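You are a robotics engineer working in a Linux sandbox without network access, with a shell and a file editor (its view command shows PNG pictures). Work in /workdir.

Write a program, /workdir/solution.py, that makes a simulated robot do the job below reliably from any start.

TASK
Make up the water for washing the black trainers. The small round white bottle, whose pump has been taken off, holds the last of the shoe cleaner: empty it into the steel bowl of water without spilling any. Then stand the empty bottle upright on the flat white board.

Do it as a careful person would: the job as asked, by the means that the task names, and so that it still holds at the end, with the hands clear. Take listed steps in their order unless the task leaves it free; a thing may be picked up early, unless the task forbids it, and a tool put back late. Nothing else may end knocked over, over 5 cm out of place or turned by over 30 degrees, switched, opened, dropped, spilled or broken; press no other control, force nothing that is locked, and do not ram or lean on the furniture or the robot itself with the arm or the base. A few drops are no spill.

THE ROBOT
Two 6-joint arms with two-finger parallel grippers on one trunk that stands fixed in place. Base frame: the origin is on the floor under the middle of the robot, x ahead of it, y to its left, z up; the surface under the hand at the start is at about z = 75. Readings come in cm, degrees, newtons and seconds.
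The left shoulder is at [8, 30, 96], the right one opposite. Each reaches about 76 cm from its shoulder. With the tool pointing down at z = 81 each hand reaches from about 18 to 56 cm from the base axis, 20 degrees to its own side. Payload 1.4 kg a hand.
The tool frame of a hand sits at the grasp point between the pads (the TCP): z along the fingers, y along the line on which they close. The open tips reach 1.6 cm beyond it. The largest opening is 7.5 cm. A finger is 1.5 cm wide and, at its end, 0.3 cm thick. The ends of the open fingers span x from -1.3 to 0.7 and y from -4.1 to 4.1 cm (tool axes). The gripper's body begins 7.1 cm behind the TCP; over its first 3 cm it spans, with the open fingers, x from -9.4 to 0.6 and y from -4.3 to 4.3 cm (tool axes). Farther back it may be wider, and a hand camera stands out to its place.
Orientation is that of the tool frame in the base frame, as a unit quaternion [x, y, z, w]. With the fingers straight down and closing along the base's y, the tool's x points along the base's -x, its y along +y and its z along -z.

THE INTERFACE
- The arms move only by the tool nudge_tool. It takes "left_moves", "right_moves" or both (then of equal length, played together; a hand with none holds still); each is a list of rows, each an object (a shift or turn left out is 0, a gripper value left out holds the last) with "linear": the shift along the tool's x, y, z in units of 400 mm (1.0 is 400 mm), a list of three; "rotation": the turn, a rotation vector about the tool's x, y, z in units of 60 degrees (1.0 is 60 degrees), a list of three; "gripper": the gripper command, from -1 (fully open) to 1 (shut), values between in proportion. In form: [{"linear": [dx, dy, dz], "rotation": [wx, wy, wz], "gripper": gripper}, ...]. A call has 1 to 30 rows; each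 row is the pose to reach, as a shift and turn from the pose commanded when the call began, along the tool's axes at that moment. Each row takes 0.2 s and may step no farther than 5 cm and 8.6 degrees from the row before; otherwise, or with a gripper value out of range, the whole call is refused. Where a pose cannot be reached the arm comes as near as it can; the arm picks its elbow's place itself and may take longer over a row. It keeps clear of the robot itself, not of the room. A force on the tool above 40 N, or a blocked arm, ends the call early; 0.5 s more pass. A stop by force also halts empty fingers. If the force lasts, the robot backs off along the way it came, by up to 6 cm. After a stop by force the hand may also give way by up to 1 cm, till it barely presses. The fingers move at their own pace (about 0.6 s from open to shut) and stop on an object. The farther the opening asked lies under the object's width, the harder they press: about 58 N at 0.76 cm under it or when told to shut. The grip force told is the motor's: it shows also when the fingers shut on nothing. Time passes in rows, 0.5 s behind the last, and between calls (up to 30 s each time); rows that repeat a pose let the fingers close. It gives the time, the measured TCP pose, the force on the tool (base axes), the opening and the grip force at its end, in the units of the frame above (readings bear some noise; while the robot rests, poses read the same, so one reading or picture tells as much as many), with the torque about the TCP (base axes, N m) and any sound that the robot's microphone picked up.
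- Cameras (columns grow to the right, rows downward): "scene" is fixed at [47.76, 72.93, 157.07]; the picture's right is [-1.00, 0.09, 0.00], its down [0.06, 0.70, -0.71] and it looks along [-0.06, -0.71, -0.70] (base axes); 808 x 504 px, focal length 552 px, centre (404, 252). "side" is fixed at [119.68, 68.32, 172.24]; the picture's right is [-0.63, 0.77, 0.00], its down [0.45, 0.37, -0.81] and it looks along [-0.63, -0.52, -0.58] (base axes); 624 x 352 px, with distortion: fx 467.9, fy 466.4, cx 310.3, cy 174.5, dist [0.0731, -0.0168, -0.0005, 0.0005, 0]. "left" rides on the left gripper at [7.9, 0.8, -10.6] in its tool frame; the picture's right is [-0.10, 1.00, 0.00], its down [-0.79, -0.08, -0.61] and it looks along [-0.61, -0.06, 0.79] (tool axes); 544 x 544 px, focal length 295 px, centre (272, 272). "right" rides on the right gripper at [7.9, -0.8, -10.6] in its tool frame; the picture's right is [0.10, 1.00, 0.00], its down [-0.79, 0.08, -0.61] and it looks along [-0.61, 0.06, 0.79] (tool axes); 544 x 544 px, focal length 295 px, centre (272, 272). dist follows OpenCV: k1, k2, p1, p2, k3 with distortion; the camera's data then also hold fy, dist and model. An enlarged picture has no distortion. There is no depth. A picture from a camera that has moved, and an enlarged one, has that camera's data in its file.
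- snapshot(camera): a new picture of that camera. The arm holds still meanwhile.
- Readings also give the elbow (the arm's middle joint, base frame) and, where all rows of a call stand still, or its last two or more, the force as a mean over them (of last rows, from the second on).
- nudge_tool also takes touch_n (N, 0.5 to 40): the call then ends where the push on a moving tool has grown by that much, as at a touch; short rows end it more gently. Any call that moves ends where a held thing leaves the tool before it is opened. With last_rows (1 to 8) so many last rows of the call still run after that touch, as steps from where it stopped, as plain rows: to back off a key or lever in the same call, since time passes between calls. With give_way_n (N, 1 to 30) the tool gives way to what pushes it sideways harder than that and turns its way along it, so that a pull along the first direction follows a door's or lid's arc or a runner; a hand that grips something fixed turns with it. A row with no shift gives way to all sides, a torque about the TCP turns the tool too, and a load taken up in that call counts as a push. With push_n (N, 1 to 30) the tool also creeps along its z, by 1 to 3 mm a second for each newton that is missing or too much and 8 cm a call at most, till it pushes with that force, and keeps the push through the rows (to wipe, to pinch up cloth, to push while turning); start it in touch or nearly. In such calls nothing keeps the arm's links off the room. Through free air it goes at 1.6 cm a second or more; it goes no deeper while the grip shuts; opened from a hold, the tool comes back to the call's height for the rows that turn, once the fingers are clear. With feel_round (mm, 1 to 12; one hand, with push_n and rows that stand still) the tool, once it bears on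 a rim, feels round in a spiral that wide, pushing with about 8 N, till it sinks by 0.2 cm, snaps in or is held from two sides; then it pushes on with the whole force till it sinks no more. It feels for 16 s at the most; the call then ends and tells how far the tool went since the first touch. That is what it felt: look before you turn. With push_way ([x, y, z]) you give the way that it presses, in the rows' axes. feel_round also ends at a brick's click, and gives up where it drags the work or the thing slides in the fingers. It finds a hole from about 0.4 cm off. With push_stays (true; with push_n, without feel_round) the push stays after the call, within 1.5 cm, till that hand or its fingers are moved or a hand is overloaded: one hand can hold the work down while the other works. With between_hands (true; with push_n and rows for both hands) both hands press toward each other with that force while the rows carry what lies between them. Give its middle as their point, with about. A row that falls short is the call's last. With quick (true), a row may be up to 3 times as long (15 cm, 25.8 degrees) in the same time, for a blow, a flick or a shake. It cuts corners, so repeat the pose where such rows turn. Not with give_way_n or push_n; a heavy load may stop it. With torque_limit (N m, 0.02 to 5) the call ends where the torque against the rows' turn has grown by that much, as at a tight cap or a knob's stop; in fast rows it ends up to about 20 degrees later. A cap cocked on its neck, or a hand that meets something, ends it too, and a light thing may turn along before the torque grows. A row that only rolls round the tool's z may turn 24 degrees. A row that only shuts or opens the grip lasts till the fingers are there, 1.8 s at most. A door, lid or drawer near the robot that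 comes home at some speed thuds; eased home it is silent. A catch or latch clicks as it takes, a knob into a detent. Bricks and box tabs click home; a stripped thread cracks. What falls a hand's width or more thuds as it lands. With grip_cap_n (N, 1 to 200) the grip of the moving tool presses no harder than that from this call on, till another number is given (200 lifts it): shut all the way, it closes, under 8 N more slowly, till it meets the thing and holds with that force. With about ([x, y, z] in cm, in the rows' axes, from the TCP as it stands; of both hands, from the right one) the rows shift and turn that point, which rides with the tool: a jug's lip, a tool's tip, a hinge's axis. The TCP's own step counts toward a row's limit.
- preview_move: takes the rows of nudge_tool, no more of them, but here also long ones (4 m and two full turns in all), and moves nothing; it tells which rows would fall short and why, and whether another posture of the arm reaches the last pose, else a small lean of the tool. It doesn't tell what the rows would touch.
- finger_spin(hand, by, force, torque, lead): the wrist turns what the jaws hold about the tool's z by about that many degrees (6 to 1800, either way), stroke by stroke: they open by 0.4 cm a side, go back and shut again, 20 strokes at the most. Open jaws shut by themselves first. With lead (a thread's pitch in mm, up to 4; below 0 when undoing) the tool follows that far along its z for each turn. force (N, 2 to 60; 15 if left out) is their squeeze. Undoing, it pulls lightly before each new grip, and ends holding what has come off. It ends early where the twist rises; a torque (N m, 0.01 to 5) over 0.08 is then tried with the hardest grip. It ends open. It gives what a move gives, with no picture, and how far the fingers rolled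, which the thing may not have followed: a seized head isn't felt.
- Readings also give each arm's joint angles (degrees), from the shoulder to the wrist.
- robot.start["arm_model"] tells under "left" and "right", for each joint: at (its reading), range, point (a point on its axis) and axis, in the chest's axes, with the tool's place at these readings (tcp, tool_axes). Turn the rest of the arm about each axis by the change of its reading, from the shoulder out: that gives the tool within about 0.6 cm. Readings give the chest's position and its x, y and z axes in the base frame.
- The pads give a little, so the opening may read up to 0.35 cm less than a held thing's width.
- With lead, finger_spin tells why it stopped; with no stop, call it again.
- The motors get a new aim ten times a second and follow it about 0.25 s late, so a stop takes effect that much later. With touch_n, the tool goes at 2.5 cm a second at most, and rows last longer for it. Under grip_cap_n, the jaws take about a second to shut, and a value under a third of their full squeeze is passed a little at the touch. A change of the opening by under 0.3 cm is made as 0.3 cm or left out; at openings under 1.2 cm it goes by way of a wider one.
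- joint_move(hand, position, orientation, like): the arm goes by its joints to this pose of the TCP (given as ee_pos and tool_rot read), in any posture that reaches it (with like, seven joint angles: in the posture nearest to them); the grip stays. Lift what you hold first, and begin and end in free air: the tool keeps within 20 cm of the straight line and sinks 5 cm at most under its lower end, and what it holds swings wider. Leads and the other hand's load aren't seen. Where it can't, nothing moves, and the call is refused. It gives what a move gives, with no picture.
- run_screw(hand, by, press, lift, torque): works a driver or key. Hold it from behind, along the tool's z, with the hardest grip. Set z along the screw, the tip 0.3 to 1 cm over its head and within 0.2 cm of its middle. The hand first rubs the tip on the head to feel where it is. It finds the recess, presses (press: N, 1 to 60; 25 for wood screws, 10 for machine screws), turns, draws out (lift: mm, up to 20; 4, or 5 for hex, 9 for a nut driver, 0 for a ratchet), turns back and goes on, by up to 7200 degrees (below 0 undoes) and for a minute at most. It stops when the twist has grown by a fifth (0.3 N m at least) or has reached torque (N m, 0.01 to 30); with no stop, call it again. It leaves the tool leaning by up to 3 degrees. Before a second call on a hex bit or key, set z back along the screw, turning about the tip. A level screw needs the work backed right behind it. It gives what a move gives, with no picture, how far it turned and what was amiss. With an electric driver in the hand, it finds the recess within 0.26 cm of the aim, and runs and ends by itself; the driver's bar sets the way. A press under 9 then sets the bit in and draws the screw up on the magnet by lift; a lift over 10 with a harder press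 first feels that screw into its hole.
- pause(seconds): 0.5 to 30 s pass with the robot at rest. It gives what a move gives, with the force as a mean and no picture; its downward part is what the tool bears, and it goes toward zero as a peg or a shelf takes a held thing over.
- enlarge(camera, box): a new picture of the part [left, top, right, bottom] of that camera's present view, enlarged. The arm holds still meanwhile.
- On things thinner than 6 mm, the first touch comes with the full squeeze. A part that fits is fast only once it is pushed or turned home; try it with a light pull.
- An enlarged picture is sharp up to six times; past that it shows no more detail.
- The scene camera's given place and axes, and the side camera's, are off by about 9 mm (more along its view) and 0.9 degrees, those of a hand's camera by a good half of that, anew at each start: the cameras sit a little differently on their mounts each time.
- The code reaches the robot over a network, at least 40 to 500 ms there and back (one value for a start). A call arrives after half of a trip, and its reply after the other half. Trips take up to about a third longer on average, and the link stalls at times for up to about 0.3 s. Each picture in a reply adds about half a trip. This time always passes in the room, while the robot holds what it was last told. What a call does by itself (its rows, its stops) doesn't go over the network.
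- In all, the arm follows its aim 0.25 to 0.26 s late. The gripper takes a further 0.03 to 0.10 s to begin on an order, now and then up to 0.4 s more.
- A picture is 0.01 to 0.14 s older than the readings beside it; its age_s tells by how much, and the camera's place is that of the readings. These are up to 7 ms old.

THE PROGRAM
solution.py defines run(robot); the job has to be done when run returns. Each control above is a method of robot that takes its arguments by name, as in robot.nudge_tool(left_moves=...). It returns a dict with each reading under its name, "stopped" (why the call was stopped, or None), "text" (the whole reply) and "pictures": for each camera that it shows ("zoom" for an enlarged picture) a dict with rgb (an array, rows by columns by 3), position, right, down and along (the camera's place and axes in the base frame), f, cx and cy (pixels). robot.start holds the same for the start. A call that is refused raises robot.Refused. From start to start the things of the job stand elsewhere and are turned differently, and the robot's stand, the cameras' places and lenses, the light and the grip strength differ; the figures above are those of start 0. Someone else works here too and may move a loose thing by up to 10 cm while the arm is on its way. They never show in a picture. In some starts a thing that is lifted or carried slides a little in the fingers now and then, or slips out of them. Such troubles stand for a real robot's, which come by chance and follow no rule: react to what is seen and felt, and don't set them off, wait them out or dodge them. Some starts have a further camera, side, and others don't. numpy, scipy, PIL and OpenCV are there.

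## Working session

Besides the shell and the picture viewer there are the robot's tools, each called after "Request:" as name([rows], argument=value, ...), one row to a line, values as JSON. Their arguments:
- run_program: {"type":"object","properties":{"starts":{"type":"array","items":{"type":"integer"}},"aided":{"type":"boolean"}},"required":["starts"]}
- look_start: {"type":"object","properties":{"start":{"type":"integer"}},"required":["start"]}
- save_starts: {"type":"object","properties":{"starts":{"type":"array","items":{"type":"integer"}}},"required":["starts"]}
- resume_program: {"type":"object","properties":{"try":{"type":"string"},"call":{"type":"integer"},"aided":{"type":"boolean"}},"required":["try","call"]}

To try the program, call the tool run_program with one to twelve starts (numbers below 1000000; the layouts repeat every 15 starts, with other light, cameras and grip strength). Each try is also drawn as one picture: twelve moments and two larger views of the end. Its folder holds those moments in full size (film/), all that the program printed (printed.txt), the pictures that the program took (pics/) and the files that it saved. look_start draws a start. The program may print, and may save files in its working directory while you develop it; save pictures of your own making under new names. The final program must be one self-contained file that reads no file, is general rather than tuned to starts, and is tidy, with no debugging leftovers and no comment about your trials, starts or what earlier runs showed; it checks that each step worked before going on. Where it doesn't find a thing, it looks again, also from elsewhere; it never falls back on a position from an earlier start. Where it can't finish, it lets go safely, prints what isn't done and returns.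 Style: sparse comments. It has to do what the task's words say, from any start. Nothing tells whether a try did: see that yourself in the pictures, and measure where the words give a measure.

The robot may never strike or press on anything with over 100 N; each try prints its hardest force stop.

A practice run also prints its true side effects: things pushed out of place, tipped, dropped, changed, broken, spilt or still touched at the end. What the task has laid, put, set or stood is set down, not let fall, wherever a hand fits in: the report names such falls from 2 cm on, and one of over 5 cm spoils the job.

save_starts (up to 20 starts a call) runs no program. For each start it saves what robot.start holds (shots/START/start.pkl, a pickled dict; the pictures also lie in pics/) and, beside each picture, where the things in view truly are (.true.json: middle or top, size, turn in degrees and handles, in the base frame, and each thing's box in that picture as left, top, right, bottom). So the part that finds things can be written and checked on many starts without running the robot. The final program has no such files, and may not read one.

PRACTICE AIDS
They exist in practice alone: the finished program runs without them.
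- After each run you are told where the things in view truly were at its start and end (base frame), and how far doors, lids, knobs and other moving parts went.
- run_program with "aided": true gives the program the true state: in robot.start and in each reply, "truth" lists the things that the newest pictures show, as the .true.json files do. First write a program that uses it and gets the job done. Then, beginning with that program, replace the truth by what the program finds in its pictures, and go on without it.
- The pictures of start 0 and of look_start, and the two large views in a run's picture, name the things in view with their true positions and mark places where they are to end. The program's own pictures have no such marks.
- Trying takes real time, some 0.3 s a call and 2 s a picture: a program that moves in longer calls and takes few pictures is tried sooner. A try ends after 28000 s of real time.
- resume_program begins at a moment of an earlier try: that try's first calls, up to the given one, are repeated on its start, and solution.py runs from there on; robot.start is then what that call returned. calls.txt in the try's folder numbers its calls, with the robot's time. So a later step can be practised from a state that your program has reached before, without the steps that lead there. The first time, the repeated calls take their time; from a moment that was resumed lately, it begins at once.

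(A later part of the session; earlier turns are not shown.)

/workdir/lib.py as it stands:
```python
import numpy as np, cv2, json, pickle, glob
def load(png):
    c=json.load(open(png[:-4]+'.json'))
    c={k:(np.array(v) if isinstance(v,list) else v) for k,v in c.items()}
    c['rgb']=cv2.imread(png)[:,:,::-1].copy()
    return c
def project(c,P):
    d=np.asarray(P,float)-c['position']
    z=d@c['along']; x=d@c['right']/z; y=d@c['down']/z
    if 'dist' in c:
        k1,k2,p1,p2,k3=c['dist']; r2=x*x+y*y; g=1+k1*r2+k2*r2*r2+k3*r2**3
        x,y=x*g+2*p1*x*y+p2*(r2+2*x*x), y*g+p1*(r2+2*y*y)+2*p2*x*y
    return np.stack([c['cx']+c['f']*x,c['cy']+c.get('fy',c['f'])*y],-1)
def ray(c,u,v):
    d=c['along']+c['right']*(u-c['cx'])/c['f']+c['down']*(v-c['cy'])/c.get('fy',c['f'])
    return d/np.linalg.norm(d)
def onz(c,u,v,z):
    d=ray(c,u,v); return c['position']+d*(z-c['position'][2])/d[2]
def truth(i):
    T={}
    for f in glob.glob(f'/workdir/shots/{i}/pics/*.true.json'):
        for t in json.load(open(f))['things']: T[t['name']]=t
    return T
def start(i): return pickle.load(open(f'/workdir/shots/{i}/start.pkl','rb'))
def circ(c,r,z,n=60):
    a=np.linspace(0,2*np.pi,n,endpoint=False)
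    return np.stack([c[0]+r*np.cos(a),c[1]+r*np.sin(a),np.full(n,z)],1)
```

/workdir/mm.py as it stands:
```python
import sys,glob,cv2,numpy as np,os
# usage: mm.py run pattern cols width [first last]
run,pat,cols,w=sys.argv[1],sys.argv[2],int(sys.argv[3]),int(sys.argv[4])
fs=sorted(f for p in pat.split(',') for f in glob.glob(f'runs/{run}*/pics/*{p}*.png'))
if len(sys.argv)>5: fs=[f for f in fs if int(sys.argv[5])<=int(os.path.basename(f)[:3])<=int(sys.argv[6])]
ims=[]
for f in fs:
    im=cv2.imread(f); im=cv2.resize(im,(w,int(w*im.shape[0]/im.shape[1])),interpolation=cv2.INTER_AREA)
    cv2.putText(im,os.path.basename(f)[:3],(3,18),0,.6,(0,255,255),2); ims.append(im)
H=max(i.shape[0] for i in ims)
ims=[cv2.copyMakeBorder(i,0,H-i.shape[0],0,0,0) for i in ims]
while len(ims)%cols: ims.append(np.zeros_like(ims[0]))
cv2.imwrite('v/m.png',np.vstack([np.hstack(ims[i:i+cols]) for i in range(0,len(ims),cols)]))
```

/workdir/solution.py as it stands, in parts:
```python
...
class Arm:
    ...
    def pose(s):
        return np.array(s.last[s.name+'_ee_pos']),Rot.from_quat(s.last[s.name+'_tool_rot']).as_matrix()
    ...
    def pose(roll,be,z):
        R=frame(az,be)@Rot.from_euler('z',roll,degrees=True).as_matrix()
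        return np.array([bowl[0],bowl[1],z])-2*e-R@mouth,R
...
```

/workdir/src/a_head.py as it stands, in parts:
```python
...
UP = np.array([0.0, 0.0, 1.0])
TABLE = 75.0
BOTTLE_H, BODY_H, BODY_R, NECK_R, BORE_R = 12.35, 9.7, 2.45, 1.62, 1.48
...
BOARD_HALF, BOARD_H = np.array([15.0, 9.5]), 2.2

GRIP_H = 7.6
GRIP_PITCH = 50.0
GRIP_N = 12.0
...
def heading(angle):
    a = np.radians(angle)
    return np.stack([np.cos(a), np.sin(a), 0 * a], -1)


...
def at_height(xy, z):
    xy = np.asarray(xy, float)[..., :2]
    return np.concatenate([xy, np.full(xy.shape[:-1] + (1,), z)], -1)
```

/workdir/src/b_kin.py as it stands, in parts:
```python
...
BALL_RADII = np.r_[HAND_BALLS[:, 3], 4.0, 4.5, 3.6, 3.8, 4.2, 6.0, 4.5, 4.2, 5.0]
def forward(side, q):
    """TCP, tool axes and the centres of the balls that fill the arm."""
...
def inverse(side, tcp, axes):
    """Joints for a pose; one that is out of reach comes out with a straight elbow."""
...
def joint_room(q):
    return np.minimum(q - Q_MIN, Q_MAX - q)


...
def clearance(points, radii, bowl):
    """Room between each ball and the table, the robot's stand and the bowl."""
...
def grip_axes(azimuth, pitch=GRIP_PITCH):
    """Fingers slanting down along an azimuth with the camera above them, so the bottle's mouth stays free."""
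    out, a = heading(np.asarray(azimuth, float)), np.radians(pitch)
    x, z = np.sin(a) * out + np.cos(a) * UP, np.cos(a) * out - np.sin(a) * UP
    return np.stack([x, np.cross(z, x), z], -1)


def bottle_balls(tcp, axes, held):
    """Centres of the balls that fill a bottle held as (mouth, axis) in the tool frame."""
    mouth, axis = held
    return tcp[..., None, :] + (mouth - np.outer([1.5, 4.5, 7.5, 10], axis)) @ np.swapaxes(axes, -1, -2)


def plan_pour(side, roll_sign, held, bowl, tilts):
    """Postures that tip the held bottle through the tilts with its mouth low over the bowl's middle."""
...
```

```bash
cd /workdir; cat > src/d_arm.py <<'E'
# ---------------------------------------------------------------- motion

class Arm:
    """One arm. Every move is sent as steps from the measured pose."""

    def __init__(self, robot, side, readings):
        self.robot, self.side, self.readings = robot, side, readings

    def read(self, name):
        return self.readings[f"{self.side}_{name}"]

    @property
    def tcp(self):
        return np.array(self.read("ee_pos"))

    @property
    def axes(self):
        return Rotation.from_quat(self.read("tool_rot")).as_matrix()

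    @property
    def joints(self):
        return inverse(self.side, self.tcp, self.axes)

    def balls(self):
        return forward(self.side, self.joints)[2]

    def send(self, rows, **options):
        reply = self.robot.nudge_tool(**{f"{self.side}_moves": rows}, **options)
        self.readings.update(reply)
        return reply["stopped"] is None

    def follow(self, points, axes, cm, degrees, **options):
        """Ease along a finely sampled path at no more than cm and degrees per row; False if stopped."""
        turns = Rotation.from_matrix(axes)
        effort = np.maximum(np.linalg.norm(np.diff(points, axis=0), axis=1) / cm,
                            np.degrees((turns[:-1].inv() * turns[1:]).magnitude()) / degrees)
        clock = np.r_[0, np.cumsum(effort + 1e-6)]
        n = int(clock[-1] * 1.3) + 1
        for part in np.array_split(np.arange(n), -(-n // 30)):
            t = np.arange(1, len(part) + 1) / len(part)
            t = (part[0] + len(part) * (t - 0.3 * np.sin(2 * np.pi * t) / (2 * np.pi))) / n
            t = np.clip(t, 0, 1) * clock[-1]
            shifts = (np.stack([np.interp(t, clock, p) for p in points.T], 1) - self.tcp) @ self.axes
            spins = (Rotation.from_matrix(self.axes).inv() * Slerp(clock, turns)(t)).as_rotvec(degrees=True)
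            rows = [{"linear": (s / 40).tolist(), "rotation": (w / 60).tolist()} for s, w in zip(shifts, spins)]
            if not self.send(rows, **options):
                return False
            if np.linalg.norm(self.tcp - [np.interp(t[-1], clock, p) for p in points.T]) > 3:
                return False
        return True

    def line(self, tcp, axes=None, cm=2.0, degrees=4.0, **options):
        axes = self.axes if axes is None else axes
        return self.follow(np.array([self.tcp, tcp]), np.array([self.axes, axes]), cm, degrees, **options)

    def through(self, postures, cm=3.0, degrees=6.0):
        q = np.vstack([self.joints, postures])
        t = np.linspace(0, len(q) - 1, 20 * len(q))
        points, axes, _ = forward(self.side, np.stack([np.interp(t, np.arange(len(q)), j) for j in q.T], 1))
        return self.follow(points + self.tcp - points[0], axes, cm, degrees) if False else \
            self.follow(points, axes, cm, degrees)

    def settle(self, tcp, axes, within=0.3):
        """Take up the sag of the soft joints."""
        for _ in range(3):
            if np.linalg.norm(self.tcp - tcp) < within or not self.line(tcp, axes, cm=1.0):
                break

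    def travel(self, goal, held=None, cm=3.0):
        """Go to a posture by the joints, arching over whatever stands on the table."""
        t = np.linspace(0, 1, 21)[:, None]
        for arch in range(0, 60, 4):
            path = self.joints + t * (goal - self.joints) - 4 * t * (1 - t) * arch * np.array([0, 1, 0, 0, 0, 0])
            tcp, axes, balls = forward(self.side, path)
            low = (balls[..., 2] - BALL_RADII)[:, :-3].min(1)
            if held is not None:
                low = np.minimum(low, bottle_balls(tcp, axes, held)[..., 2].min(1) - BODY_R)
            if low.min() > min(low[0] - 0.3, low[-1] - 0.3, TABLE + 14):
                break
        return self.through(path[1:], cm)

    def squeeze(self):
        self.send([{"gripper": 1.0}], grip_cap_n=GRIP_N)
        for _ in range(6):
            before = self.read("width")
            self.send([{"gripper": 1.0}] * 3)
            if abs(self.read("width") - before) < 0.05:
                break

    def release(self):
        for _ in range(4):
            self.send([{"gripper": -1.0}] * 2)
            if self.read("width") > 7.2:
                break


E
python3 - <<'E'
s=open('/workdir/src/d_arm.py').read()
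s=s.replace("""        return self.follow(points + self.tcp - points[0], axes, cm, degrees) if False else \\
            self.follow(points, axes, cm, degrees)
""","        return self.follow(points, axes, cm, degrees)\n")
open('/workdir/src/d_arm.py','w').write(s)
E
cat > src/dev_log.py <<'E'
import pickle as _pk
class _Log:
    def __init__(s,r):
        s._r=r; s.start=r.start; s.Refused=r.Refused; s.rd={k:v for k,v in r.start.items() if k not in('pictures','text','arm_model')}; s.log=[]; s.tag='start'; s.n=0
        for c,p in r.start['pictures'].items(): s.log.append(dict(tag='start',cam=c,n=0,file=f'000_{c}.png',rd=dict(s.rd)))
    def __getattr__(s,name):
        def f(**kw):
            import sys
            r=getattr(s._r,name)(**kw); s.n+=1
            s.rd.update({k:v for k,v in r.items() if k not in('pictures','text')})
            fr=sys._getframe(1); st=[]
            while fr and fr.f_code.co_name not in('run','_run'): st.append(fr.f_code.co_name); fr=fr.f_back
            where='>'.join(st[::-1])
            b=[t for t in r.get('truth',[]) if 'bottle' in t['name']]
            bt=f" B={b[0]['centre']} tilt {b[0]['tilt']}" if b else ''
            if r.get('pictures'):
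                for c,p in r['pictures'].items(): s.log.append(dict(tag=s.tag,where=where,cam=kw['camera'],zoom=c=='zoom',n=s.n,pic={k:v for k,v in p.items() if k!='rgb'},rd=dict(s.rd)))
                print(f'  #{s.n} pic {kw} {s.tag} {where}{bt}')
            elif 't' in r:
                h='left' if 'left_moves' in kw else 'right'
                ex=[l for l in r['text'].split('\n') if not l.startswith(('left','right','chest','t:'))]
                print(f"  #{s.n} t={r['t']} {h[0]} {where} n={len(kw.get(h+'_moves',[]))} p={r[h+'_ee_pos']} F={r[h+'_wrist_force']} w={r[h+'_width']} g={r[h+'_grip_force']}{bt}",ex if ex else '')
            return r
        return f
_run=run
def run(robot):
    np.set_printoptions(suppress=True,precision=2,linewidth=200)
    r=_Log(robot)
    try: _run(r)
    finally: _pk.dump(r.log,open('log.pkl','wb'))
E
cat > src/aided_job.py <<'E'
def project(c,P):
    d=np.asarray(P,float)-c['position']; z=d@c['along']
    return np.stack([c['cx']+c['f']*(d@c['right'])/z,c['cy']+c['f']*(d@c['down'])/z],-1)
def zoom(robot,cam,P,half):
    c=robot.start['pictures'][cam]; u=project(c,P); h=half*c['f']/((np.array(P)-c['position'])@c['along'])
    H,W=c['rgb'].shape[:2]
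    return robot.enlarge(camera=cam,box=[int(max(0,u[0]-h)),int(max(0,u[1]-h)),int(min(W,u[0]+h)),int(min(H,u[1]+h))])
def upright_options(side,spots,z,bowl,lift):
    az=np.arange(-180,180,4.0)
    axes=np.broadcast_to(grip_axes(az),(len(spots),len(az),3,3))
    score=np.full(axes.shape[:2],99.0)
    for dz in (0,lift):
        q=inverse(side,at_height(spots,z+dz)[:,None]+0*axes[...,0],axes)
        room=clearance(forward(side,q)[2],BALL_RADII,bowl).min(-1)
        score=np.minimum(score,np.minimum(joint_room(q).min(-1)/4,room))
    return az,score,q
def run(robot):
    rd=dict(robot.start); T={}
    def snap(cam,tag):
        robot.tag=tag; r=robot.snapshot(camera=cam)
        for t in r['truth']: T[t['name'].split()[-1]]=t
        return r
    A,L=Arm(robot,'right',rd),Arm(robot,'left',rd)
    for a in (A,L): a.line(a.tcp+[0,0,9],cm=3)
    L.travel(np.array([50,-25,95,85,0,0.])); A.travel(np.array([-25,-10,80,85,0,0.]))
    snap('scene','survey'); snap('right','survey'); snap('left','survey')
    robot.tag='survey'; zoom(robot,'scene',[42,-22,81],22)
    for _ in range(3):
        b=np.array(T['bottle']['centre']);bowl=np.array(T['bowl']['centre'])
        az,sc,q=upright_options('right',b[None],TABLE+GRIP_H,bowl,11)
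        k=np.argmax(np.minimum(sc[0],3)+0.1*sc[0]+1.0*(q[0,:,5]>0)*(sc[0]>1.8)); R=grip_axes(az[k]); print('grasp az',az[k],sc[0,k],q[0,k])
        A.travel(q[0,k]); g=at_height(b,TABLE+GRIP_H); A.settle(g+[0,0,11],R); snap('right','hover'); snap('scene','hover')
        if np.linalg.norm(b-T['bottle']['centre'])<0.5: break
    A.line(g+[0,0,5],R,cm=1.2); snap('right','mid')
    A.line(g,R,cm=1.0); A.settle(g,R); snap('right','at')
    A.squeeze(); snap('right','closed')
    A.line(g+[0,0,14],R,cm=1.5); snap('right','lifted')
    u=R.T@UP; held=(u*(BOTTLE_H-GRIP_H),u); sign=np.sign(A.joints[5])
    for _ in range(3):
        bowl=np.array(T['bowl']['centre'])
        path,tilt,miss,h,room=plan_pour('right',sign,held,bowl,np.arange(55,136,8))
        A.travel(path[0],held,cm=2); snap('right','prepour'); snap('scene','prepour')
        if np.linalg.norm(bowl-T['bowl']['centre'])<0.5: break
    A.through(path[1:6],cm=1,degrees=3); snap('right','pour95'); zoom(robot,'scene',at_height(bowl,88),14)
    A.through(path[6:],cm=1,degrees=3); snap('right','pour135'); zoom(robot,'scene',at_height(bowl,88),14)
    rd.update(robot.pause(seconds=4)); snap('right','drained')
    A.through(path[::-1][1:]); snap('right','back')
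    for _ in range(3):
        bd=T['board'];c=np.array(bd['centre']);e=heading(np.array([bd['yaw'],bd['yaw']+90]))
        loc=np.array([(x,y) for x in np.arange(-10.5,10.6,1.5) for y in np.arange(-5,5.1,1.25)]);spots=c+loc@e
        z=TABLE+BOARD_H+GRIP_H
        az,sc,q=upright_options('right',spots,z,bowl,8)
        val=np.where(sc>1.2,np.minimum(sc,2.5)*3-np.linalg.norm(loc,axis=1)[:,None]+2*(np.sign(q[...,5])==sign),-99)
        i,k=np.unravel_index(np.argmax(val),val.shape); R=grip_axes(az[k]); g=at_height(spots[i],z); print('place',loc[i],g,az[k],sc[i,k],q[i,k])
        A.travel(q[i,k],held); snap('right','preplace'); snap('scene','preplace')
        if np.linalg.norm(c-T['board']['centre'])<0.5: break
    A.line(g+[0,0,1.5],R,cm=1); snap('right','low')
    for _ in range(6): A.line(A.tcp-[0,0,0.5],cm=0.3)
    snap('right','down')
    A.release(); snap('right','open'); A.line(A.tcp+[0,0,11],cm=1.2); snap('right','above')
    A.travel(np.array([-25,-10,80,85,0,0.])); snap('scene','end')
E
cat src/a_head.py src/b_kin.py src/d_arm.py src/aided_job.py src/dev_log.py > solution.py
```

```text
(no output)
```

Request:
run_program(starts=[5,4,9], aided=true)

```text
start 5: the program ran to its end; ended at 85 s after 53 calls; force stops 0; side effects: none; picture: runs/005_start5/film.png
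truly, at the start (base frame, cm): foam cleaner bottle middle [48.1, -26.7, 81.2], turned -15.0 degrees; steel bowl middle [68.7, -4.4, 79.8], turned 90.0 degrees; white shelf board middle [38.3, 4.7, 76.1], turned 70.0 degrees; pump collar middle [48.1, -38.0, 78.4], turned 142.0 degrees; foam cleaner pump middle [56.2, -36.8, 76.3], slid to -0.0 (shut 0.0, open 1.3); stiff nylon shoe brush middle [67.5, -30.8, 76.8], turned 99.0 degrees; horsehair shoe brush middle [67.1, -37.6, 77.2], turned 99.0 degrees; narrow detail brush middle [68.2, -22.7, 75.5], turned 107.0 degrees; red sole brush middle [67.6, 10.9, 77.0], turned 78.0 degrees; laptop lid middle [72.8, 36.8, 86.6], turned to 111.0 degrees (shut 0.0, open 111.0); tongue of the black left trainer middle [69.8, -48.1, 83.8], turned to -0.0 degrees (shut 0.0, open 50.0); black left trainer middle [69.6, -47.9, 81.1], turned 98.0 degrees; long-handled scouring brush middle [83.2, 13.8, 76.7], turned 83.0 degrees; laptop tab key middle [80.4, 21.5, 76.5], slid to -0.0 (shut 0.0, open 0.2); laptop six key middle [81.4, 32.4, 76.5], slid to -0.0 (shut 0.0, open 0.2); laptop q key middle [81.0, 23.7, 76.5], slid to -0.0 (shut 0.0, open 0.2)
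truly, at the end (base frame, cm): foam cleaner bottle middle [38.5, 5.8, 83.4], turned 32.0 degrees; steel bowl middle [68.7, -4.4, 79.8], turned 90.0 degrees; white shelf board middle [38.3, 4.7, 76.1], turned 70.0 degrees; pump collar middle [48.1, -38.0, 78.4], turned 142.0 degrees; foam cleaner pump middle [56.2, -36.8, 76.3], slid to -0.0 (shut 0.0, open 1.3)
truly, parts that move: foam cleaner pump slides from 0 (shut) to 13 (open) mm: -0 at the start, -0 to -0 on the way, -0 at the end; laptop lid turns from 0 (shut) to 111 (open) degrees: 111 at the start, 111 to 111 on the way, 111 at the end; tongue of the black left trainer turns from 0 (shut) to 50 (open) degrees: -0 at the start, -0 to -0 on the way, -0 at the end; laptop tab key slides from 0 (shut) to 2 (open) mm: -0 at the start, -0 to -0 on the way, -0 at the end; laptop six key slides from 0 (shut) to 2 (open) mm: -0 at the start, -0 to -0 on the way, -0 at the end; laptop q key slides from 0 (shut) to 2 (open) mm: -0 at the start, -0 to -0 on the way, -0 at the end; tongue of the black right trainer turns from 0 (shut) to 50 (open) degrees: -0 at the start, -0 to -0 on the way, -0 at the end; laptop ctrl key slides from 0 (shut) to 2 (open) mm: -0 at the start, -0 to -0 on the way, -0 at the end
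3, -3.0] w=3.46 g=10.7 B=[73.8, -4.1, 98.2] tilt 132 
  #30 pic {'camera': 'right'} pour135 snap B=[73.8, -4.1, 98.2] tilt 132
  #31 pic {'camera': 'scene', 'box': [143, 274, 375, 504]} pour135 zoom B=[73.8, -4.1, 98.2] tilt 132
  #32 t=53.1 r  n=0 p=[73.24, -4.14, 97.23] F=[6.7, 2.3, -2.3] w=3.46 g=10.5 B=[73.7, -4.1, 98.2] tilt 132 
  #33 pic {'camera': 'right'} drained snap B=[73.7, -4.1, 98.2] tilt 132
  #34 t=58.7 r through>follow>send n=23 p=[72.79, -6.87, 93.39] F=[10.5, 2.9, -1.7] w=3.46 g=10.0 B=[73.3, -7.1, 92.6] tilt 57 
  #35 pic {'camera': 'right'} back snap B=[73.3, -7.1, 92.6] tilt 57
place [0. 0.] [38.3  4.7 84.8] 108.0 3.0 [ 30.27  34.89  72.93  62.07 -38.91 105.85]
  #36 t=63.3 r travel>through>follow>send n=17 p=[38.8, 4.42, 93.16] F=[4.4, 1.9, -0.7] w=3.46 g=10.3 B=[38.7, 4.6, 91.0] tilt 4 
  #37 pic {'camera': 'right'} preplace snap B=[38.7, 4.6, 91.0] tilt 4
  #38 pic {'camera': 'scene'} preplace snap B=[38.7, 4.6, 91.0] tilt 4
  #39 t=66.2 r line>follow>send n=9 p=[38.34, 4.9, 87.47] F=[0.1, -0.4, 1.3] w=3.46 g=9.9 B=[38.2, 5.0, 85.4] tilt 4 
  #40 pic {'camera': 'right'} low snap B=[38.2, 5.0, 85.4] tilt 4
  #41 t=67.8 r line>follow>send n=3 p=[38.3, 4.9, 87.02] F=[0.4, -0.5, 1.7] w=3.46 g=10.4 B=[38.2, 5.0, 84.9] tilt 4 
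  #42 t=69.0 r line>follow>send n=3 p=[38.37, 4.94, 86.53] F=[0.5, -0.4, 1.2] w=3.46 g=10.2 B=[38.3, 5.1, 84.4] tilt 4 
  #43 t=70.3 r line>follow>send n=3 p=[38.36, 4.92, 85.94] F=[-2.0, -0.8, 1.2] w=3.46 g=10.2 B=[38.2, 5.1, 83.9] tilt 4 
  #44 t=71.6 r line>follow>send n=3 p=[38.34, 4.98, 85.56] F=[0.5, 0.0, 2.1] w=3.46 g=10.1 B=[38.2, 5.1, 83.5] tilt 4 
  #45 t=72.8 r line>follow>send n=3 p=[38.32, 5.09, 85.54] F=[1.7, 0.0, 4.1] w=3.46 g=10.7 B=[38.2, 5.3, 83.5] tilt 4 
  #46 t=74.1 r line>follow>send n=3 p=[38.33, 5.23, 85.51] F=[-0.1, -1.1, 5.0] w=3.46 g=9.7 B=[38.2, 5.4, 83.5] tilt 4 
  #47 pic {'camera': 'right'} down snap B=[38.2, 5.4, 83.5] tilt 4
  #48 t=75.6 r release>send n=2 p=[38.27, 5.23, 85.36] F=[0.6, -0.5, 2.6] w=7.45 g=0.1 B=[38.5, 5.8, 83.4] tilt 0 
  #49 pic {'camera': 'right'} open snap B=[38.5, 5.8, 83.4] tilt 0
  #50 t=78.9 r line>follow>send n=12 p=[38.0, 5.12, 94.35] F=[-0.2, 0.7, -2.7] w=7.45 g=0.0 B=[38.5, 5.8, 83.4] tilt 0 
  #51 pic {'camera': 'right'} above snap B=[38.5, 5.8, 83.4] tilt 0
  #52 t=84.5 r travel>through>follow>send n=23 p=[30.86, -41.3, 107.45] F=[4.0, -0.7, 4.3] w=7.45 g=0.0 B=[38.5, 5.8, 83.4] tilt 0 
  #53 pic {'camera': 'scene'} end snap B=[38.5, 5.8, 83.4] tilt 0

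start 4: the program ran to its end; ended at 95 s after 53 calls; force stops 0; side effects: none; picture: runs/005_start4/film.png
truly, at the start (base frame, cm): foam cleaner bottle middle [28.7, -10.2, 81.2], turned 156.0 degrees; steel bowl middle [63.7, 0.6, 79.8], turned 90.0 degrees; white shelf board middle [32.7, 13.3, 76.1], turned 179.0 degrees; pump collar middle [43.1, -33.0, 78.4], turned 142.0 degrees; foam cleaner pump middle [51.2, -31.8, 76.3], slid to -0.0 (shut 0.0, open 1.3); horsehair shoe brush middle [62.1, -32.6, 77.2], turned 99.0 degrees; stiff nylon shoe brush middle [62.5, -25.8, 76.8], turned 99.0 degrees; red sole brush middle [62.6, 15.9, 77.0], turned 78.0 degrees; narrow detail brush middle [63.2, -17.7, 75.5], turned 107.0 degrees; tongue of the black left trainer middle [64.8, -43.1, 83.8], turned to -0.0 degrees (shut 0.0, open 50.0); laptop lid middle [67.8, 41.8, 86.6], turned to 111.0 degrees (shut 0.0, open 111.0); black left trainer middle [64.6, -42.9, 81.1], turned 98.0 degrees; long-handled scouring brush middle [78.2, 18.8, 76.7], turned 83.0 degrees; laptop grave key middle [73.4, 26.5, 76.5], slid to -0.0 (shut 0.0, open 0.2); laptop one key middle [73.9, 28.4, 76.5], slid to -0.0 (shut 0.0, open 0.2); laptop two key middle [74.4, 30.2, 76.5], slid to -0.0 (shut 0.0, open 0.2)
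truly, at the end (base frame, cm): foam cleaner bottle middle [32.8, 12.8, 83.4], turned -176.0 degrees; steel bowl middle [63.7, 0.6, 79.8], turned 90.0 degrees; white shelf board middle [32.7, 13.3, 76.1], turned 179.0 degrees; pump collar middle [43.1, -33.0, 78.4], turned 142.0 degrees; foam cleaner pump middle [51.2, -31.8, 76.3], slid to -0.0 (shut 0.0, open 1.3); tongue of the black left trainer middle [64.8, -43.1, 83.8], turned to -0.0 degrees (shut 0.0, open 50.0); horsehair shoe brush middle [62.1, -32.6, 77.2], turned 99.0 degrees
truly, parts that move: foam cleaner pump slides from 0 (shut) to 13 (open) mm: -0 at the start, -0 to -0 on the way, -0 at the end; tongue of the black left trainer turns from 0 (shut) to 50 (open) degrees: -0 at the start, -0 to -0 on the way, -0 at the end; laptop lid turns from 0 (shut) to 111 (open) degrees: 111 at the start, 111 to 111 on the way, 111 at the end; laptop grave key slides from 0 (shut) to 2 (open) mm: -0 at the start, -0 to -0 on the way, -0 at the end; laptop one key slides from 0 (shut) to 2 (open) mm: -0 at the start, -0 to -0 on the way, -0 at the end; laptop two key slides from 0 (shut) to 2 (open) mm: -0 at the start, -0 to -0 on the way, -0 at the end; tongue of the black right trainer turns from 0 (shut) to 50 (open) degrees: -0 at the start, -0 to -0 on the way, -0 at the end; laptop tab key slides from 0 (shut) to 2 (open) mm: -0 at the start, -0 to -0 on the way, -0 at the end
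 95.9] tilt 131 
  #30 pic {'camera': 'right'} pour135 snap B=[70.0, 1.5, 95.9] tilt 131
  #31 pic {'camera': 'scene', 'box': [177, 290, 429, 504]} pour135 zoom B=[70.0, 1.5, 95.9] tilt 131
  #32 t=58.6 r  n=0 p=[68.28, 1.41, 97.31] F=[4.2, 2.4, -1.8] w=3.65 g=8.6 B=[70.0, 1.5, 95.9] tilt 131 
  #33 pic {'camera': 'right'} drained snap B=[70.0, 1.5, 95.9] tilt 131
  #34 t=64.5 r through>follow>send n=23 p=[68.11, -1.76, 93.99] F=[10.1, 3.1, -0.2] w=3.65 g=8.3 B=[69.0, -2.2, 91.8] tilt 54 
  #35 pic {'camera': 'right'} back snap B=[69.0, -2.2, 91.8] tilt 54
place [0. 0.] [32.7 13.3 84.8] 120.0 2.8824363222210643 [ 42.76  42.79  59.69  67.02 -38.82 106.47]
  #36 t=69.6 r travel>through>follow>send n=18 p=[33.14, 13.36, 92.99] F=[-1.6, -1.7, -1.8] w=3.65 g=8.7 B=[33.6, 12.7, 91.2] tilt 2 
  #37 pic {'camera': 'right'} preplace snap B=[33.5, 12.7, 91.2] tilt 2
  #38 pic {'camera': 'scene'} preplace snap B=[33.5, 12.7, 91.2] tilt 2
  #39 t=73.3 r line>follow>send n=9 p=[32.55, 13.47, 87.72] F=[0.3, -0.7, 1.8] w=3.65 g=8.5 B=[33.0, 12.8, 86.0] tilt 2 
  #40 pic {'camera': 'right'} low snap B=[33.0, 12.8, 86.0] tilt 2
  #41 t=75.1 r line>follow>send n=3 p=[32.47, 13.38, 87.16] F=[-0.2, 0.3, 2.0] w=3.65 g=8.3 B=[32.9, 12.7, 85.5] tilt 2 
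  #42 t=76.5 r line>follow>send n=3 p=[32.5, 13.44, 86.65] F=[0.7, 0.6, 1.8] w=3.65 g=8.2 B=[32.9, 12.7, 85.0] tilt 2 
  #43 t=77.9 r line>follow>send n=3 p=[32.46, 13.41, 86.09] F=[0.6, -0.1, 2.2] w=3.65 g=8.8 B=[32.9, 12.7, 84.4] tilt 2 
  #44 t=79.3 r line>follow>send n=3 p=[32.5, 13.45, 85.62] F=[-0.7, -0.1, 2.0] w=3.65 g=8.3 B=[32.9, 12.7, 83.9] tilt 2 
  #45 t=80.7 r line>follow>send n=3 p=[32.51, 13.48, 85.09] F=[-0.4, -0.6, 1.8] w=3.65 g=8.4 B=[32.9, 12.8, 83.4] tilt 2 
  #46 t=82.1 r line>follow>send n=3 p=[32.57, 13.58, 85.06] F=[0.1, 0.0, 2.3] w=3.65 g=8.8 B=[33.0, 12.9, 83.4] tilt 1 
  #47 pic {'camera': 'right'} down snap B=[33.0, 12.9, 83.4] tilt 1
  #48 t=84.2 r release>send n=2 p=[32.44, 13.54, 84.83] F=[-0.3, -0.9, 2.3] w=7.46 g=0.1 B=[32.8, 12.8, 83.4] tilt 0 
  #49 pic {'camera': 'right'} open snap B=[32.8, 12.8, 83.4] tilt 0
  #50 t=87.8 r line>follow>send n=12 p=[32.31, 13.37, 94.04] F=[0.3, -0.5, -1.4] w=7.46 g=0.0 B=[32.8, 12.8, 83.4] tilt 0 
  #51 pic {'camera': 'right'} above snap B=[32.8, 12.8, 83.4] tilt 0
  #52 t=94.5 r travel>through>follow>send n=27 p=[30.82, -41.49, 107.39] F=[2.6, -1.3, 3.0] w=7.46 g=0.0 B=[32.8, 12.8, 83.4] tilt 0 
  #53 pic {'camera': 'scene'} end snap B=[32.8, 12.8, 83.4] tilt 0

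start 9: the program ran to its end; ended at 96 s after 53 calls; force stops 0; side effects: none; picture: runs/005_start9/film.png
truly, at the start (base frame, cm): foam cleaner bottle middle [53.0, -17.1, 81.2], turned 39.0 degrees; steel bowl middle [68.7, 0.6, 79.8], turned 90.0 degrees; white shelf board middle [38.4, 29.6, 76.1], turned -79.0 degrees; pump collar middle [48.1, -33.0, 78.4], turned 142.0 degrees; foam cleaner pump middle [56.2, -31.8, 76.3], slid to -0.0 (shut 0.0, open 1.3); horsehair shoe brush middle [67.1, -32.6, 77.2], turned 99.0 degrees; red sole brush middle [67.6, 15.9, 77.0], turned 78.0 degrees; stiff nylon shoe brush middle [67.5, -25.8, 76.8], turned 99.0 degrees; narrow detail brush middle [68.2, -17.7, 75.5], turned 107.0 degrees; tongue of the black left trainer middle [69.8, -43.1, 83.8], turned to -0.0 degrees (shut 0.0, open 50.0); laptop lid middle [72.8, 41.8, 86.6], turned to 111.0 degrees (shut 0.0, open 111.0); black left trainer middle [69.6, -42.9, 81.1], turned 98.0 degrees; long-handled scouring brush middle [83.2, 18.8, 76.7], turned 83.0 degrees
truly, at the end (base frame, cm): foam cleaner bottle middle [37.1, 19.1, 83.4], turned 80.0 degrees; steel bowl middle [68.7, 0.6, 79.8], turned 90.0 degrees; white shelf board middle [38.4, 29.6, 76.1], turned -79.0 degrees; pump collar middle [48.1, -33.0, 78.4], turned 142.0 degrees; foam cleaner pump middle [56.2, -31.8, 76.3], slid to -0.0 (shut 0.0, open 1.3)
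truly, parts that move: foam cleaner pump slides from 0 (shut) to 13 (open) mm: -0 at the start, -0 to -0 on the way, -0 at the end; tongue of the black left trainer turns from 0 (shut) to 50 (open) degrees: -0 at the start, -0 to -0 on the way, -0 at the end; laptop lid turns from 0 (shut) to 111 (open) degrees: 111 at the start, 111 to 111 on the way, 111 at the end; tongue of the black right trainer turns from 0 (shut) to 50 (open) degrees: -0 at the start, -0 to -0 on the way, -0 at the end
]} pour135 zoom B=[73.9, 1.3, 98.0] tilt 133
  #31 t=56.1 r  n=0 p=[73.09, 1.26, 97.31] F=[6.8, 2.5, -1.7] w=3.71 g=7.9 B=[73.8, 1.3, 98.0] tilt 133 
  #32 pic {'camera': 'right'} drained snap B=[73.8, 1.3, 98.0] tilt 133
  #33 t=61.9 r through>follow>send n=22 p=[73.27, -1.73, 94.01] F=[16.5, 6.3, -1.0] w=3.71 g=7.7 B=[74.2, -2.4, 93.0] tilt 56 
  #34 pic {'camera': 'right'} back snap B=[74.2, -2.4, 92.9] tilt 55
place [10.5  -3.75] [36.72 18.58 84.8 ] 120.0 2.4895715461033276 [ 44.01  64.9   18.94  84.67 -38.58 108.04]
  #35 t=67.3 r travel>through>follow>send n=19 p=[36.89, 18.49, 94.04] F=[-5.5, -5.2, -1.0] w=3.71 g=7.5 B=[37.1, 18.4, 91.9] tilt 2 
  #36 pic {'camera': 'right'} preplace snap B=[37.1, 18.4, 91.9] tilt 2
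  #37 pic {'camera': 'scene'} preplace snap B=[37.1, 18.4, 91.9] tilt 2
  #38 t=71.5 r line>follow>send n=11 p=[36.85, 18.86, 86.54] F=[-8.0, -7.8, -0.1] w=3.71 g=8.2 B=[37.1, 18.7, 84.4] tilt 1 
  #39 pic {'camera': 'right'} low snap B=[37.1, 18.7, 84.4] tilt 1
  #40 t=73.4 r line>follow>send n=3 p=[36.87, 18.86, 86.15] F=[-6.5, -4.3, -0.1] w=3.71 g=8.2 B=[37.1, 18.7, 84.0] tilt 2 
  #41 t=74.9 r line>follow>send n=3 p=[36.89, 18.9, 85.99] F=[0.6, -0.5, 0.7] w=3.71 g=7.5 B=[37.1, 18.7, 83.8] tilt 1 
  #42 t=76.3 r line>follow>send n=3 p=[36.85, 18.99, 85.58] F=[1.1, 0.4, 1.9] w=3.71 g=8.1 B=[37.1, 18.8, 83.4] tilt 1 
  #43 t=77.7 r line>follow>send n=3 p=[36.87, 19.14, 85.54] F=[2.0, 1.2, 2.5] w=3.71 g=7.8 B=[37.2, 18.9, 83.4] tilt 1 
  #44 t=79.2 r line>follow>send n=3 p=[36.89, 19.21, 85.51] F=[-2.1, -2.7, 3.1] w=3.71 g=8.5 B=[37.1, 19.0, 83.4] tilt 1 
  #45 t=80.6 r line>follow>send n=3 p=[36.87, 19.3, 85.46] F=[-5.4, -4.8, 4.5] w=3.71 g=7.4 B=[37.1, 19.2, 83.4] tilt 1 
  #46 pic {'camera': 'right'} down snap B=[37.1, 19.2, 83.4] tilt 1
  #47 t=83.0 r release>send n=2 p=[36.88, 19.27, 85.58] F=[0.0, -0.2, 0.5] w=7.51 g=0.1 B=[37.1, 19.1, 83.4] tilt 0 
  #48 pic {'camera': 'right'} open snap B=[37.1, 19.1, 83.4] tilt 0
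  #49 t=86.7 r line>follow>send n=12 p=[36.6, 19.22, 95.03] F=[-3.6, -3.5, 0.5] w=7.51 g=0.1 B=[37.1, 19.1, 83.4] tilt 0 
  #50 pic {'camera': 'right'} above snap B=[37.1, 19.1, 83.4] tilt 0
  #51 t=91.3 r travel>through>follow>send n=16 p=[47.59, -12.44, 104.39] F=[5.9, 2.2, 2.3] w=7.51 g=0.1 B=[37.1, 19.1, 83.4] tilt 0 
  #52 t=95.2 r travel>through>follow>send n=15 p=[30.95, -41.68, 107.37] F=[2.6, -0.4, 3.2] w=7.51 g=0.0 B=[37.1, 19.1, 83.4] tilt 0 
  #53 pic {'camera': 'scene'} end snap B=[37.1, 19.1, 83.4] tilt 0
```

```bash
cd /workdir; head -32 runs/005_start5/printed.txt | cut -c1-170; grep -h grasp runs/005*/printed.txt; python3 mm.py 005_start5 right,zoom 6 266
```

```text
  #1 t=1.5 r line>follow>send n=4 p=[39.52, -30.34, 96.78] F=[1.6, -0.1, -2.1] w=7.5 g=0.1 B=[48.1, -26.7, 81.2] tilt 0 
  #2 t=2.9 l line>follow>send n=4 p=[39.51, 30.16, 96.98] F=[-2.6, -0.6, -2.4] w=7.5 g=0.0 B=[48.1, -26.7, 81.2] tilt 0 
  #3 t=6.2 l travel>through>follow>send n=13 p=[19.33, 45.76, 105.28] F=[3.4, -0.6, 3.0] w=7.5 g=0.1 B=[48.1, -26.7, 81.2] tilt 0 
  #4 t=8.5 r travel>through>follow>send n=8 p=[30.83, -41.57, 107.48] F=[4.0, -1.8, 3.9] w=7.5 g=0.1 B=[48.1, -26.7, 81.2] tilt 0 
  #5 pic {'camera': 'scene'} survey snap B=[48.1, -26.7, 81.2] tilt 0
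  #6 pic {'camera': 'right'} survey snap B=[48.1, -26.7, 81.2] tilt 0
  #7 pic {'camera': 'left'} survey snap B=[48.1, -26.7, 81.2] tilt 0
  #8 pic {'camera': 'scene', 'box': [212, 115, 488, 391]} survey zoom B=[48.1, -26.7, 81.2] tilt 0
grasp az 64.0 3.0 [-14.49  23.53  88.5   58.47 -39.04 104.89]
  #9 t=15.2 r travel>through>follow>send n=25 p=[48.23, -26.97, 94.09] F=[-3.6, 0.7, 0.1] w=7.5 g=0.0 B=[48.1, -26.7, 81.2] tilt 0 
  #10 t=16.1 r settle>line>follow>send n=1 p=[48.13, -26.66, 93.7] F=[2.0, -2.2, 1.2] w=7.5 g=0.0 B=[48.1, -26.7, 81.2] tilt 0 
  #11 pic {'camera': 'right'} hover snap B=[48.1, -26.7, 81.2] tilt 0
  #12 pic {'camera': 'scene'} hover snap B=[48.1, -26.7, 81.2] tilt 0
  #13 t=18.7 r line>follow>send n=7 p=[48.08, -26.62, 87.6] F=[-0.2, 0.4, 2.5] w=7.5 g=0.0 B=[48.1, -26.7, 81.2] tilt 0 
  #14 pic {'camera': 'right'} mid snap B=[48.1, -26.7, 81.2] tilt 0
  #15 t=21.0 r line>follow>send n=7 p=[48.03, -26.59, 82.59] F=[-2.4, 0.8, 2.0] w=7.5 g=0.0 B=[48.1, -26.7, 81.2] tilt 0 
  #16 pic {'camera': 'right'} at snap B=[48.1, -26.7, 81.2] tilt 0
  #17 t=24.9 r squeeze>send n=1 p=[47.98, -26.49, 82.42] F=[-0.3, -1.0, 0.0] w=3.68 g=7.2 B=[47.6, -26.4, 81.2] tilt 2 
  #18 t=26.2 r squeeze>send n=3 p=[47.98, -26.5, 82.43] F=[0.4, -0.1, 1.0] w=3.46 g=10.8 B=[47.6, -26.4, 81.2] tilt 2 
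  #19 t=27.5 r squeeze>send n=3 p=[47.98, -26.5, 82.43] F=[0.8, 0.4, 0.2] w=3.46 g=10.7 B=[47.6, -26.4, 81.2] tilt 2 
  #20 pic {'camera': 'right'} closed snap B=[47.6, -26.4, 81.2] tilt 2
  #21 t=31.0 r line>follow>send n=13 p=[47.84, -26.56, 95.41] F=[0.7, -0.2, -2.8] w=3.46 g=10.5 B=[47.4, -26.4, 94.1] tilt 1 
  #22 pic {'camera': 'right'} lifted snap B=[47.4, -26.4, 94.1] tilt 1
  #23 t=36.4 r travel>through>follow>send n=22 p=[72.84, -7.52, 94.98] F=[4.2, 0.1, -0.2] w=3.46 g=10.7 B=[73.3, -8.0, 94.4] tilt 58 
  #24 pic {'camera': 'right'} prepour snap B=[73.3, -8.0, 94.4] tilt 58
  #25 pic {'camera': 'scene'} prepour snap B=[73.3, -7.9, 94.4] tilt 58
  #26 t=42.2 r through>follow>send n=23 p=[75.04, -6.02, 92.09] F=[-4.2, -2.1, 0.4] w=3.46 g=10.4 B=[76.0, -6.3, 92.3] tilt 95 
  #27 pic {'camera': 'right'} pour95 snap B=[76.0, -6.3, 92.3] tilt 95
  #28 pic {'camera': 'scene', 'box': [143, 274, 375, 504]} pour95 zoom B=[76.0, -6.3, 92.3] tilt 95
  #29 t=47.8 r through>follow>send n=22 p=[73.25, -4.15, 97.26] F=[9.9, 3.3, -3.0] w=3.46 g=10.7 B=[73.8, -4.1, 98.2] tilt 132 
  #30 pic {'camera': 'right'} pour135 snap B=[73.8, -4.1, 98.2] tilt 132
  #31 pic {'camera': 'scene', 'box': [143, 274, 375, 504]} pour135 zoom B=[73.8, -4.1, 98.2] tilt 132
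grasp az 92.0 3.0 [ 14.04  -3.84 121.22  52.68 -38.95 105.56]
grasp az 64.0 3.0 [-14.49  23.53  88.5   58.47 -39.04 104.89]
grasp az 80.0 3.0 [ -1.15  40.08  62.31  70.25 -39.43 101.49]
```

View /workdir/v/m.png

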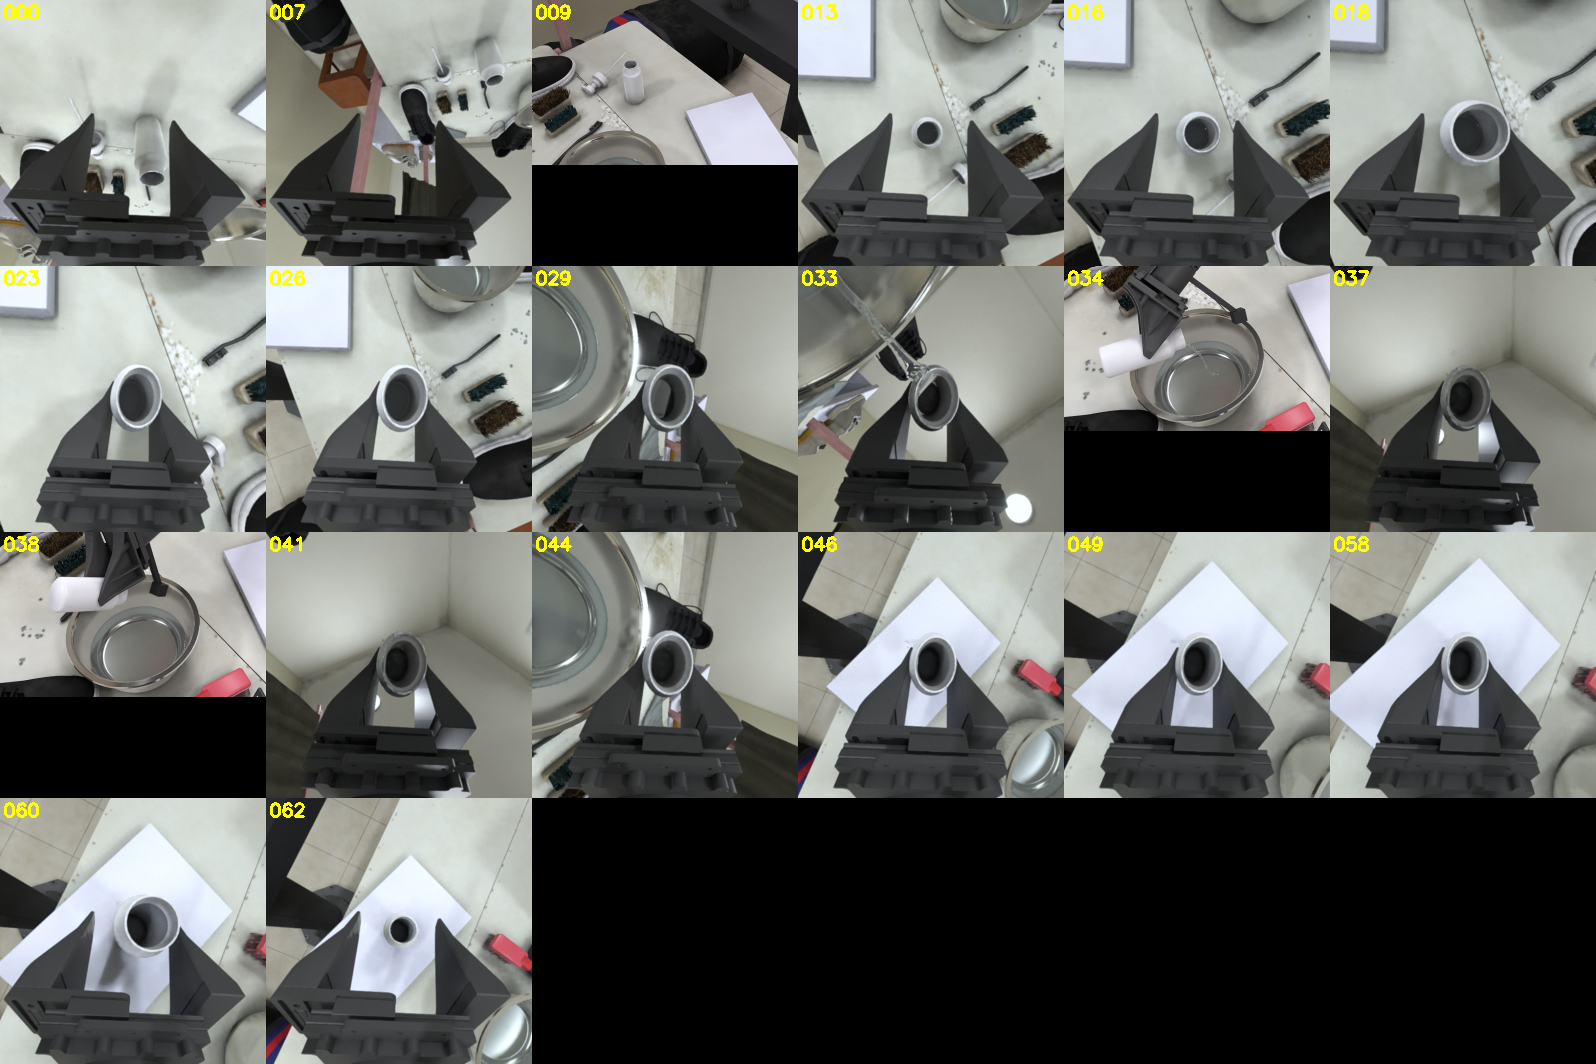

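```bash
cd /workdir; cat > data.py <<'E'
from lib import *
import os
def runlog(d):
    log=pickle.load(open(d+'/log.pkl','rb'))
    fs=sorted(glob.glob(d+'/pics/*.png')); fs=[f for f in fs if not os.path.basename(f).startswith('000_')]
    k=0
    for e in log:
        if 'file' in e: e['file']=d+'/pics/'+e['file']; e['zoom']=False; e['where']=''
        else:
            e['file']=fs[k] if k<len(fs) else None; k+=1
    return log
def tr(e,name):
    for t in e['rd'].get('truth',[]):
        if name in t['name']: return t
E
cat > t.py <<'E'
from data import *
rows=[]
for d in sorted(glob.glob('runs/005*')):
    ims=[]
    for e in runlog(d):
        if e['cam']=='right' and e['tag'] in('at','lifted','prepour','pour135','drained','preplace'):
            im=cv2.imread(e['file'])[150:400,160:410]; ims.append(cv2.convertScaleAbs(im,alpha=1.4))
    rows.append(np.hstack(ims))
cv2.imwrite('v/t.png',np.vstack(rows))
E
python3 t.py; ls runs/005_start5
```

```text
calls.txt
film
film.png
log.pkl
pics
printed.txt
solution.py
```

View /workdir/v/t.png

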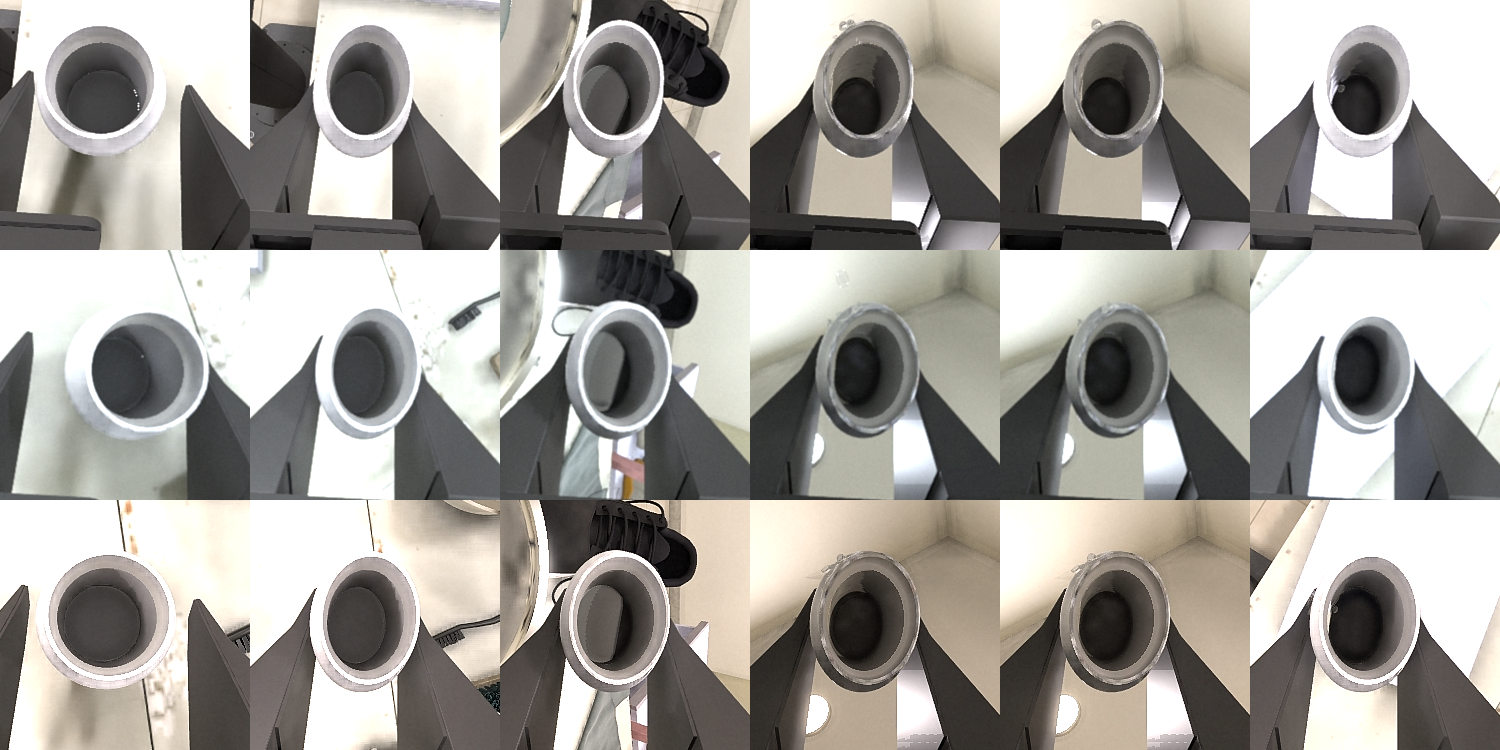

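```bash
cd /workdir; python3 - <<'E'
s=open('src/a_head.py').read()
s=s.replace('GRIP_H = 7.6','GRIP_H = 7.8').replace('GRIP_PITCH = 50.0','GRIP_PITCH = 54.0')
open('src/a_head.py','w').write(s)
s=open('src/aided_job.py').read()
s=s.replace("(q[0,:,5]>0)","(q[0,:,5]<0)").replace("np.array([50,-25,95,85,0,0.])","np.array([60,-25,95,85,0,0.])").replace("np.array([-25,-10,80,85,0,0.])","np.array([-45,-25,95,85,0,0.])")
s=s.replace("snap('scene','survey'); snap('right','survey'); snap('left','survey')","snap('scene','survey')\n    if 'side' in robot.start['pictures']: snap('side','survey')")
s=s.replace("    A.squeeze(); snap('right','closed')\n","    A.squeeze()\n").replace("; zoom(robot,'scene',at_height(bowl,88),14)","").replace("snap('right','pour135')","").replace("degrees=3); \n","degrees=3)\n").replace("; snap('right','back')","").replace("    snap('right','down')\n","").replace("A.release(); snap('right','open');","A.release();")
open('src/aided_job.py','w').write(s)
s=open('src/dev_log.py').read()
s=s.replace("import pickle as _pk\n","import pickle as _pk, builtins as _bi\n_f=[]\ndef print(*a,**k):\n    _f.append(' '.join(str(x) for x in a))\n    if not _f[-1].startswith((' ','grasp','place ')): _bi.print(*a,**k)\n")
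s=s.replace("    finally: _pk.dump(r.log,open('log.pkl','wb'))","    finally: _pk.dump(r.log,open('log.pkl','wb')); open('trace.txt','w').write('\\n'.join(_f)+'\\n')")
open('src/dev_log.py','w').write(s)
E
cat src/a_head.py src/b_kin.py src/d_arm.py src/aided_job.py src/dev_log.py > solution.py; python3 -m py_compile solution.py
```

```text
(no output)
```

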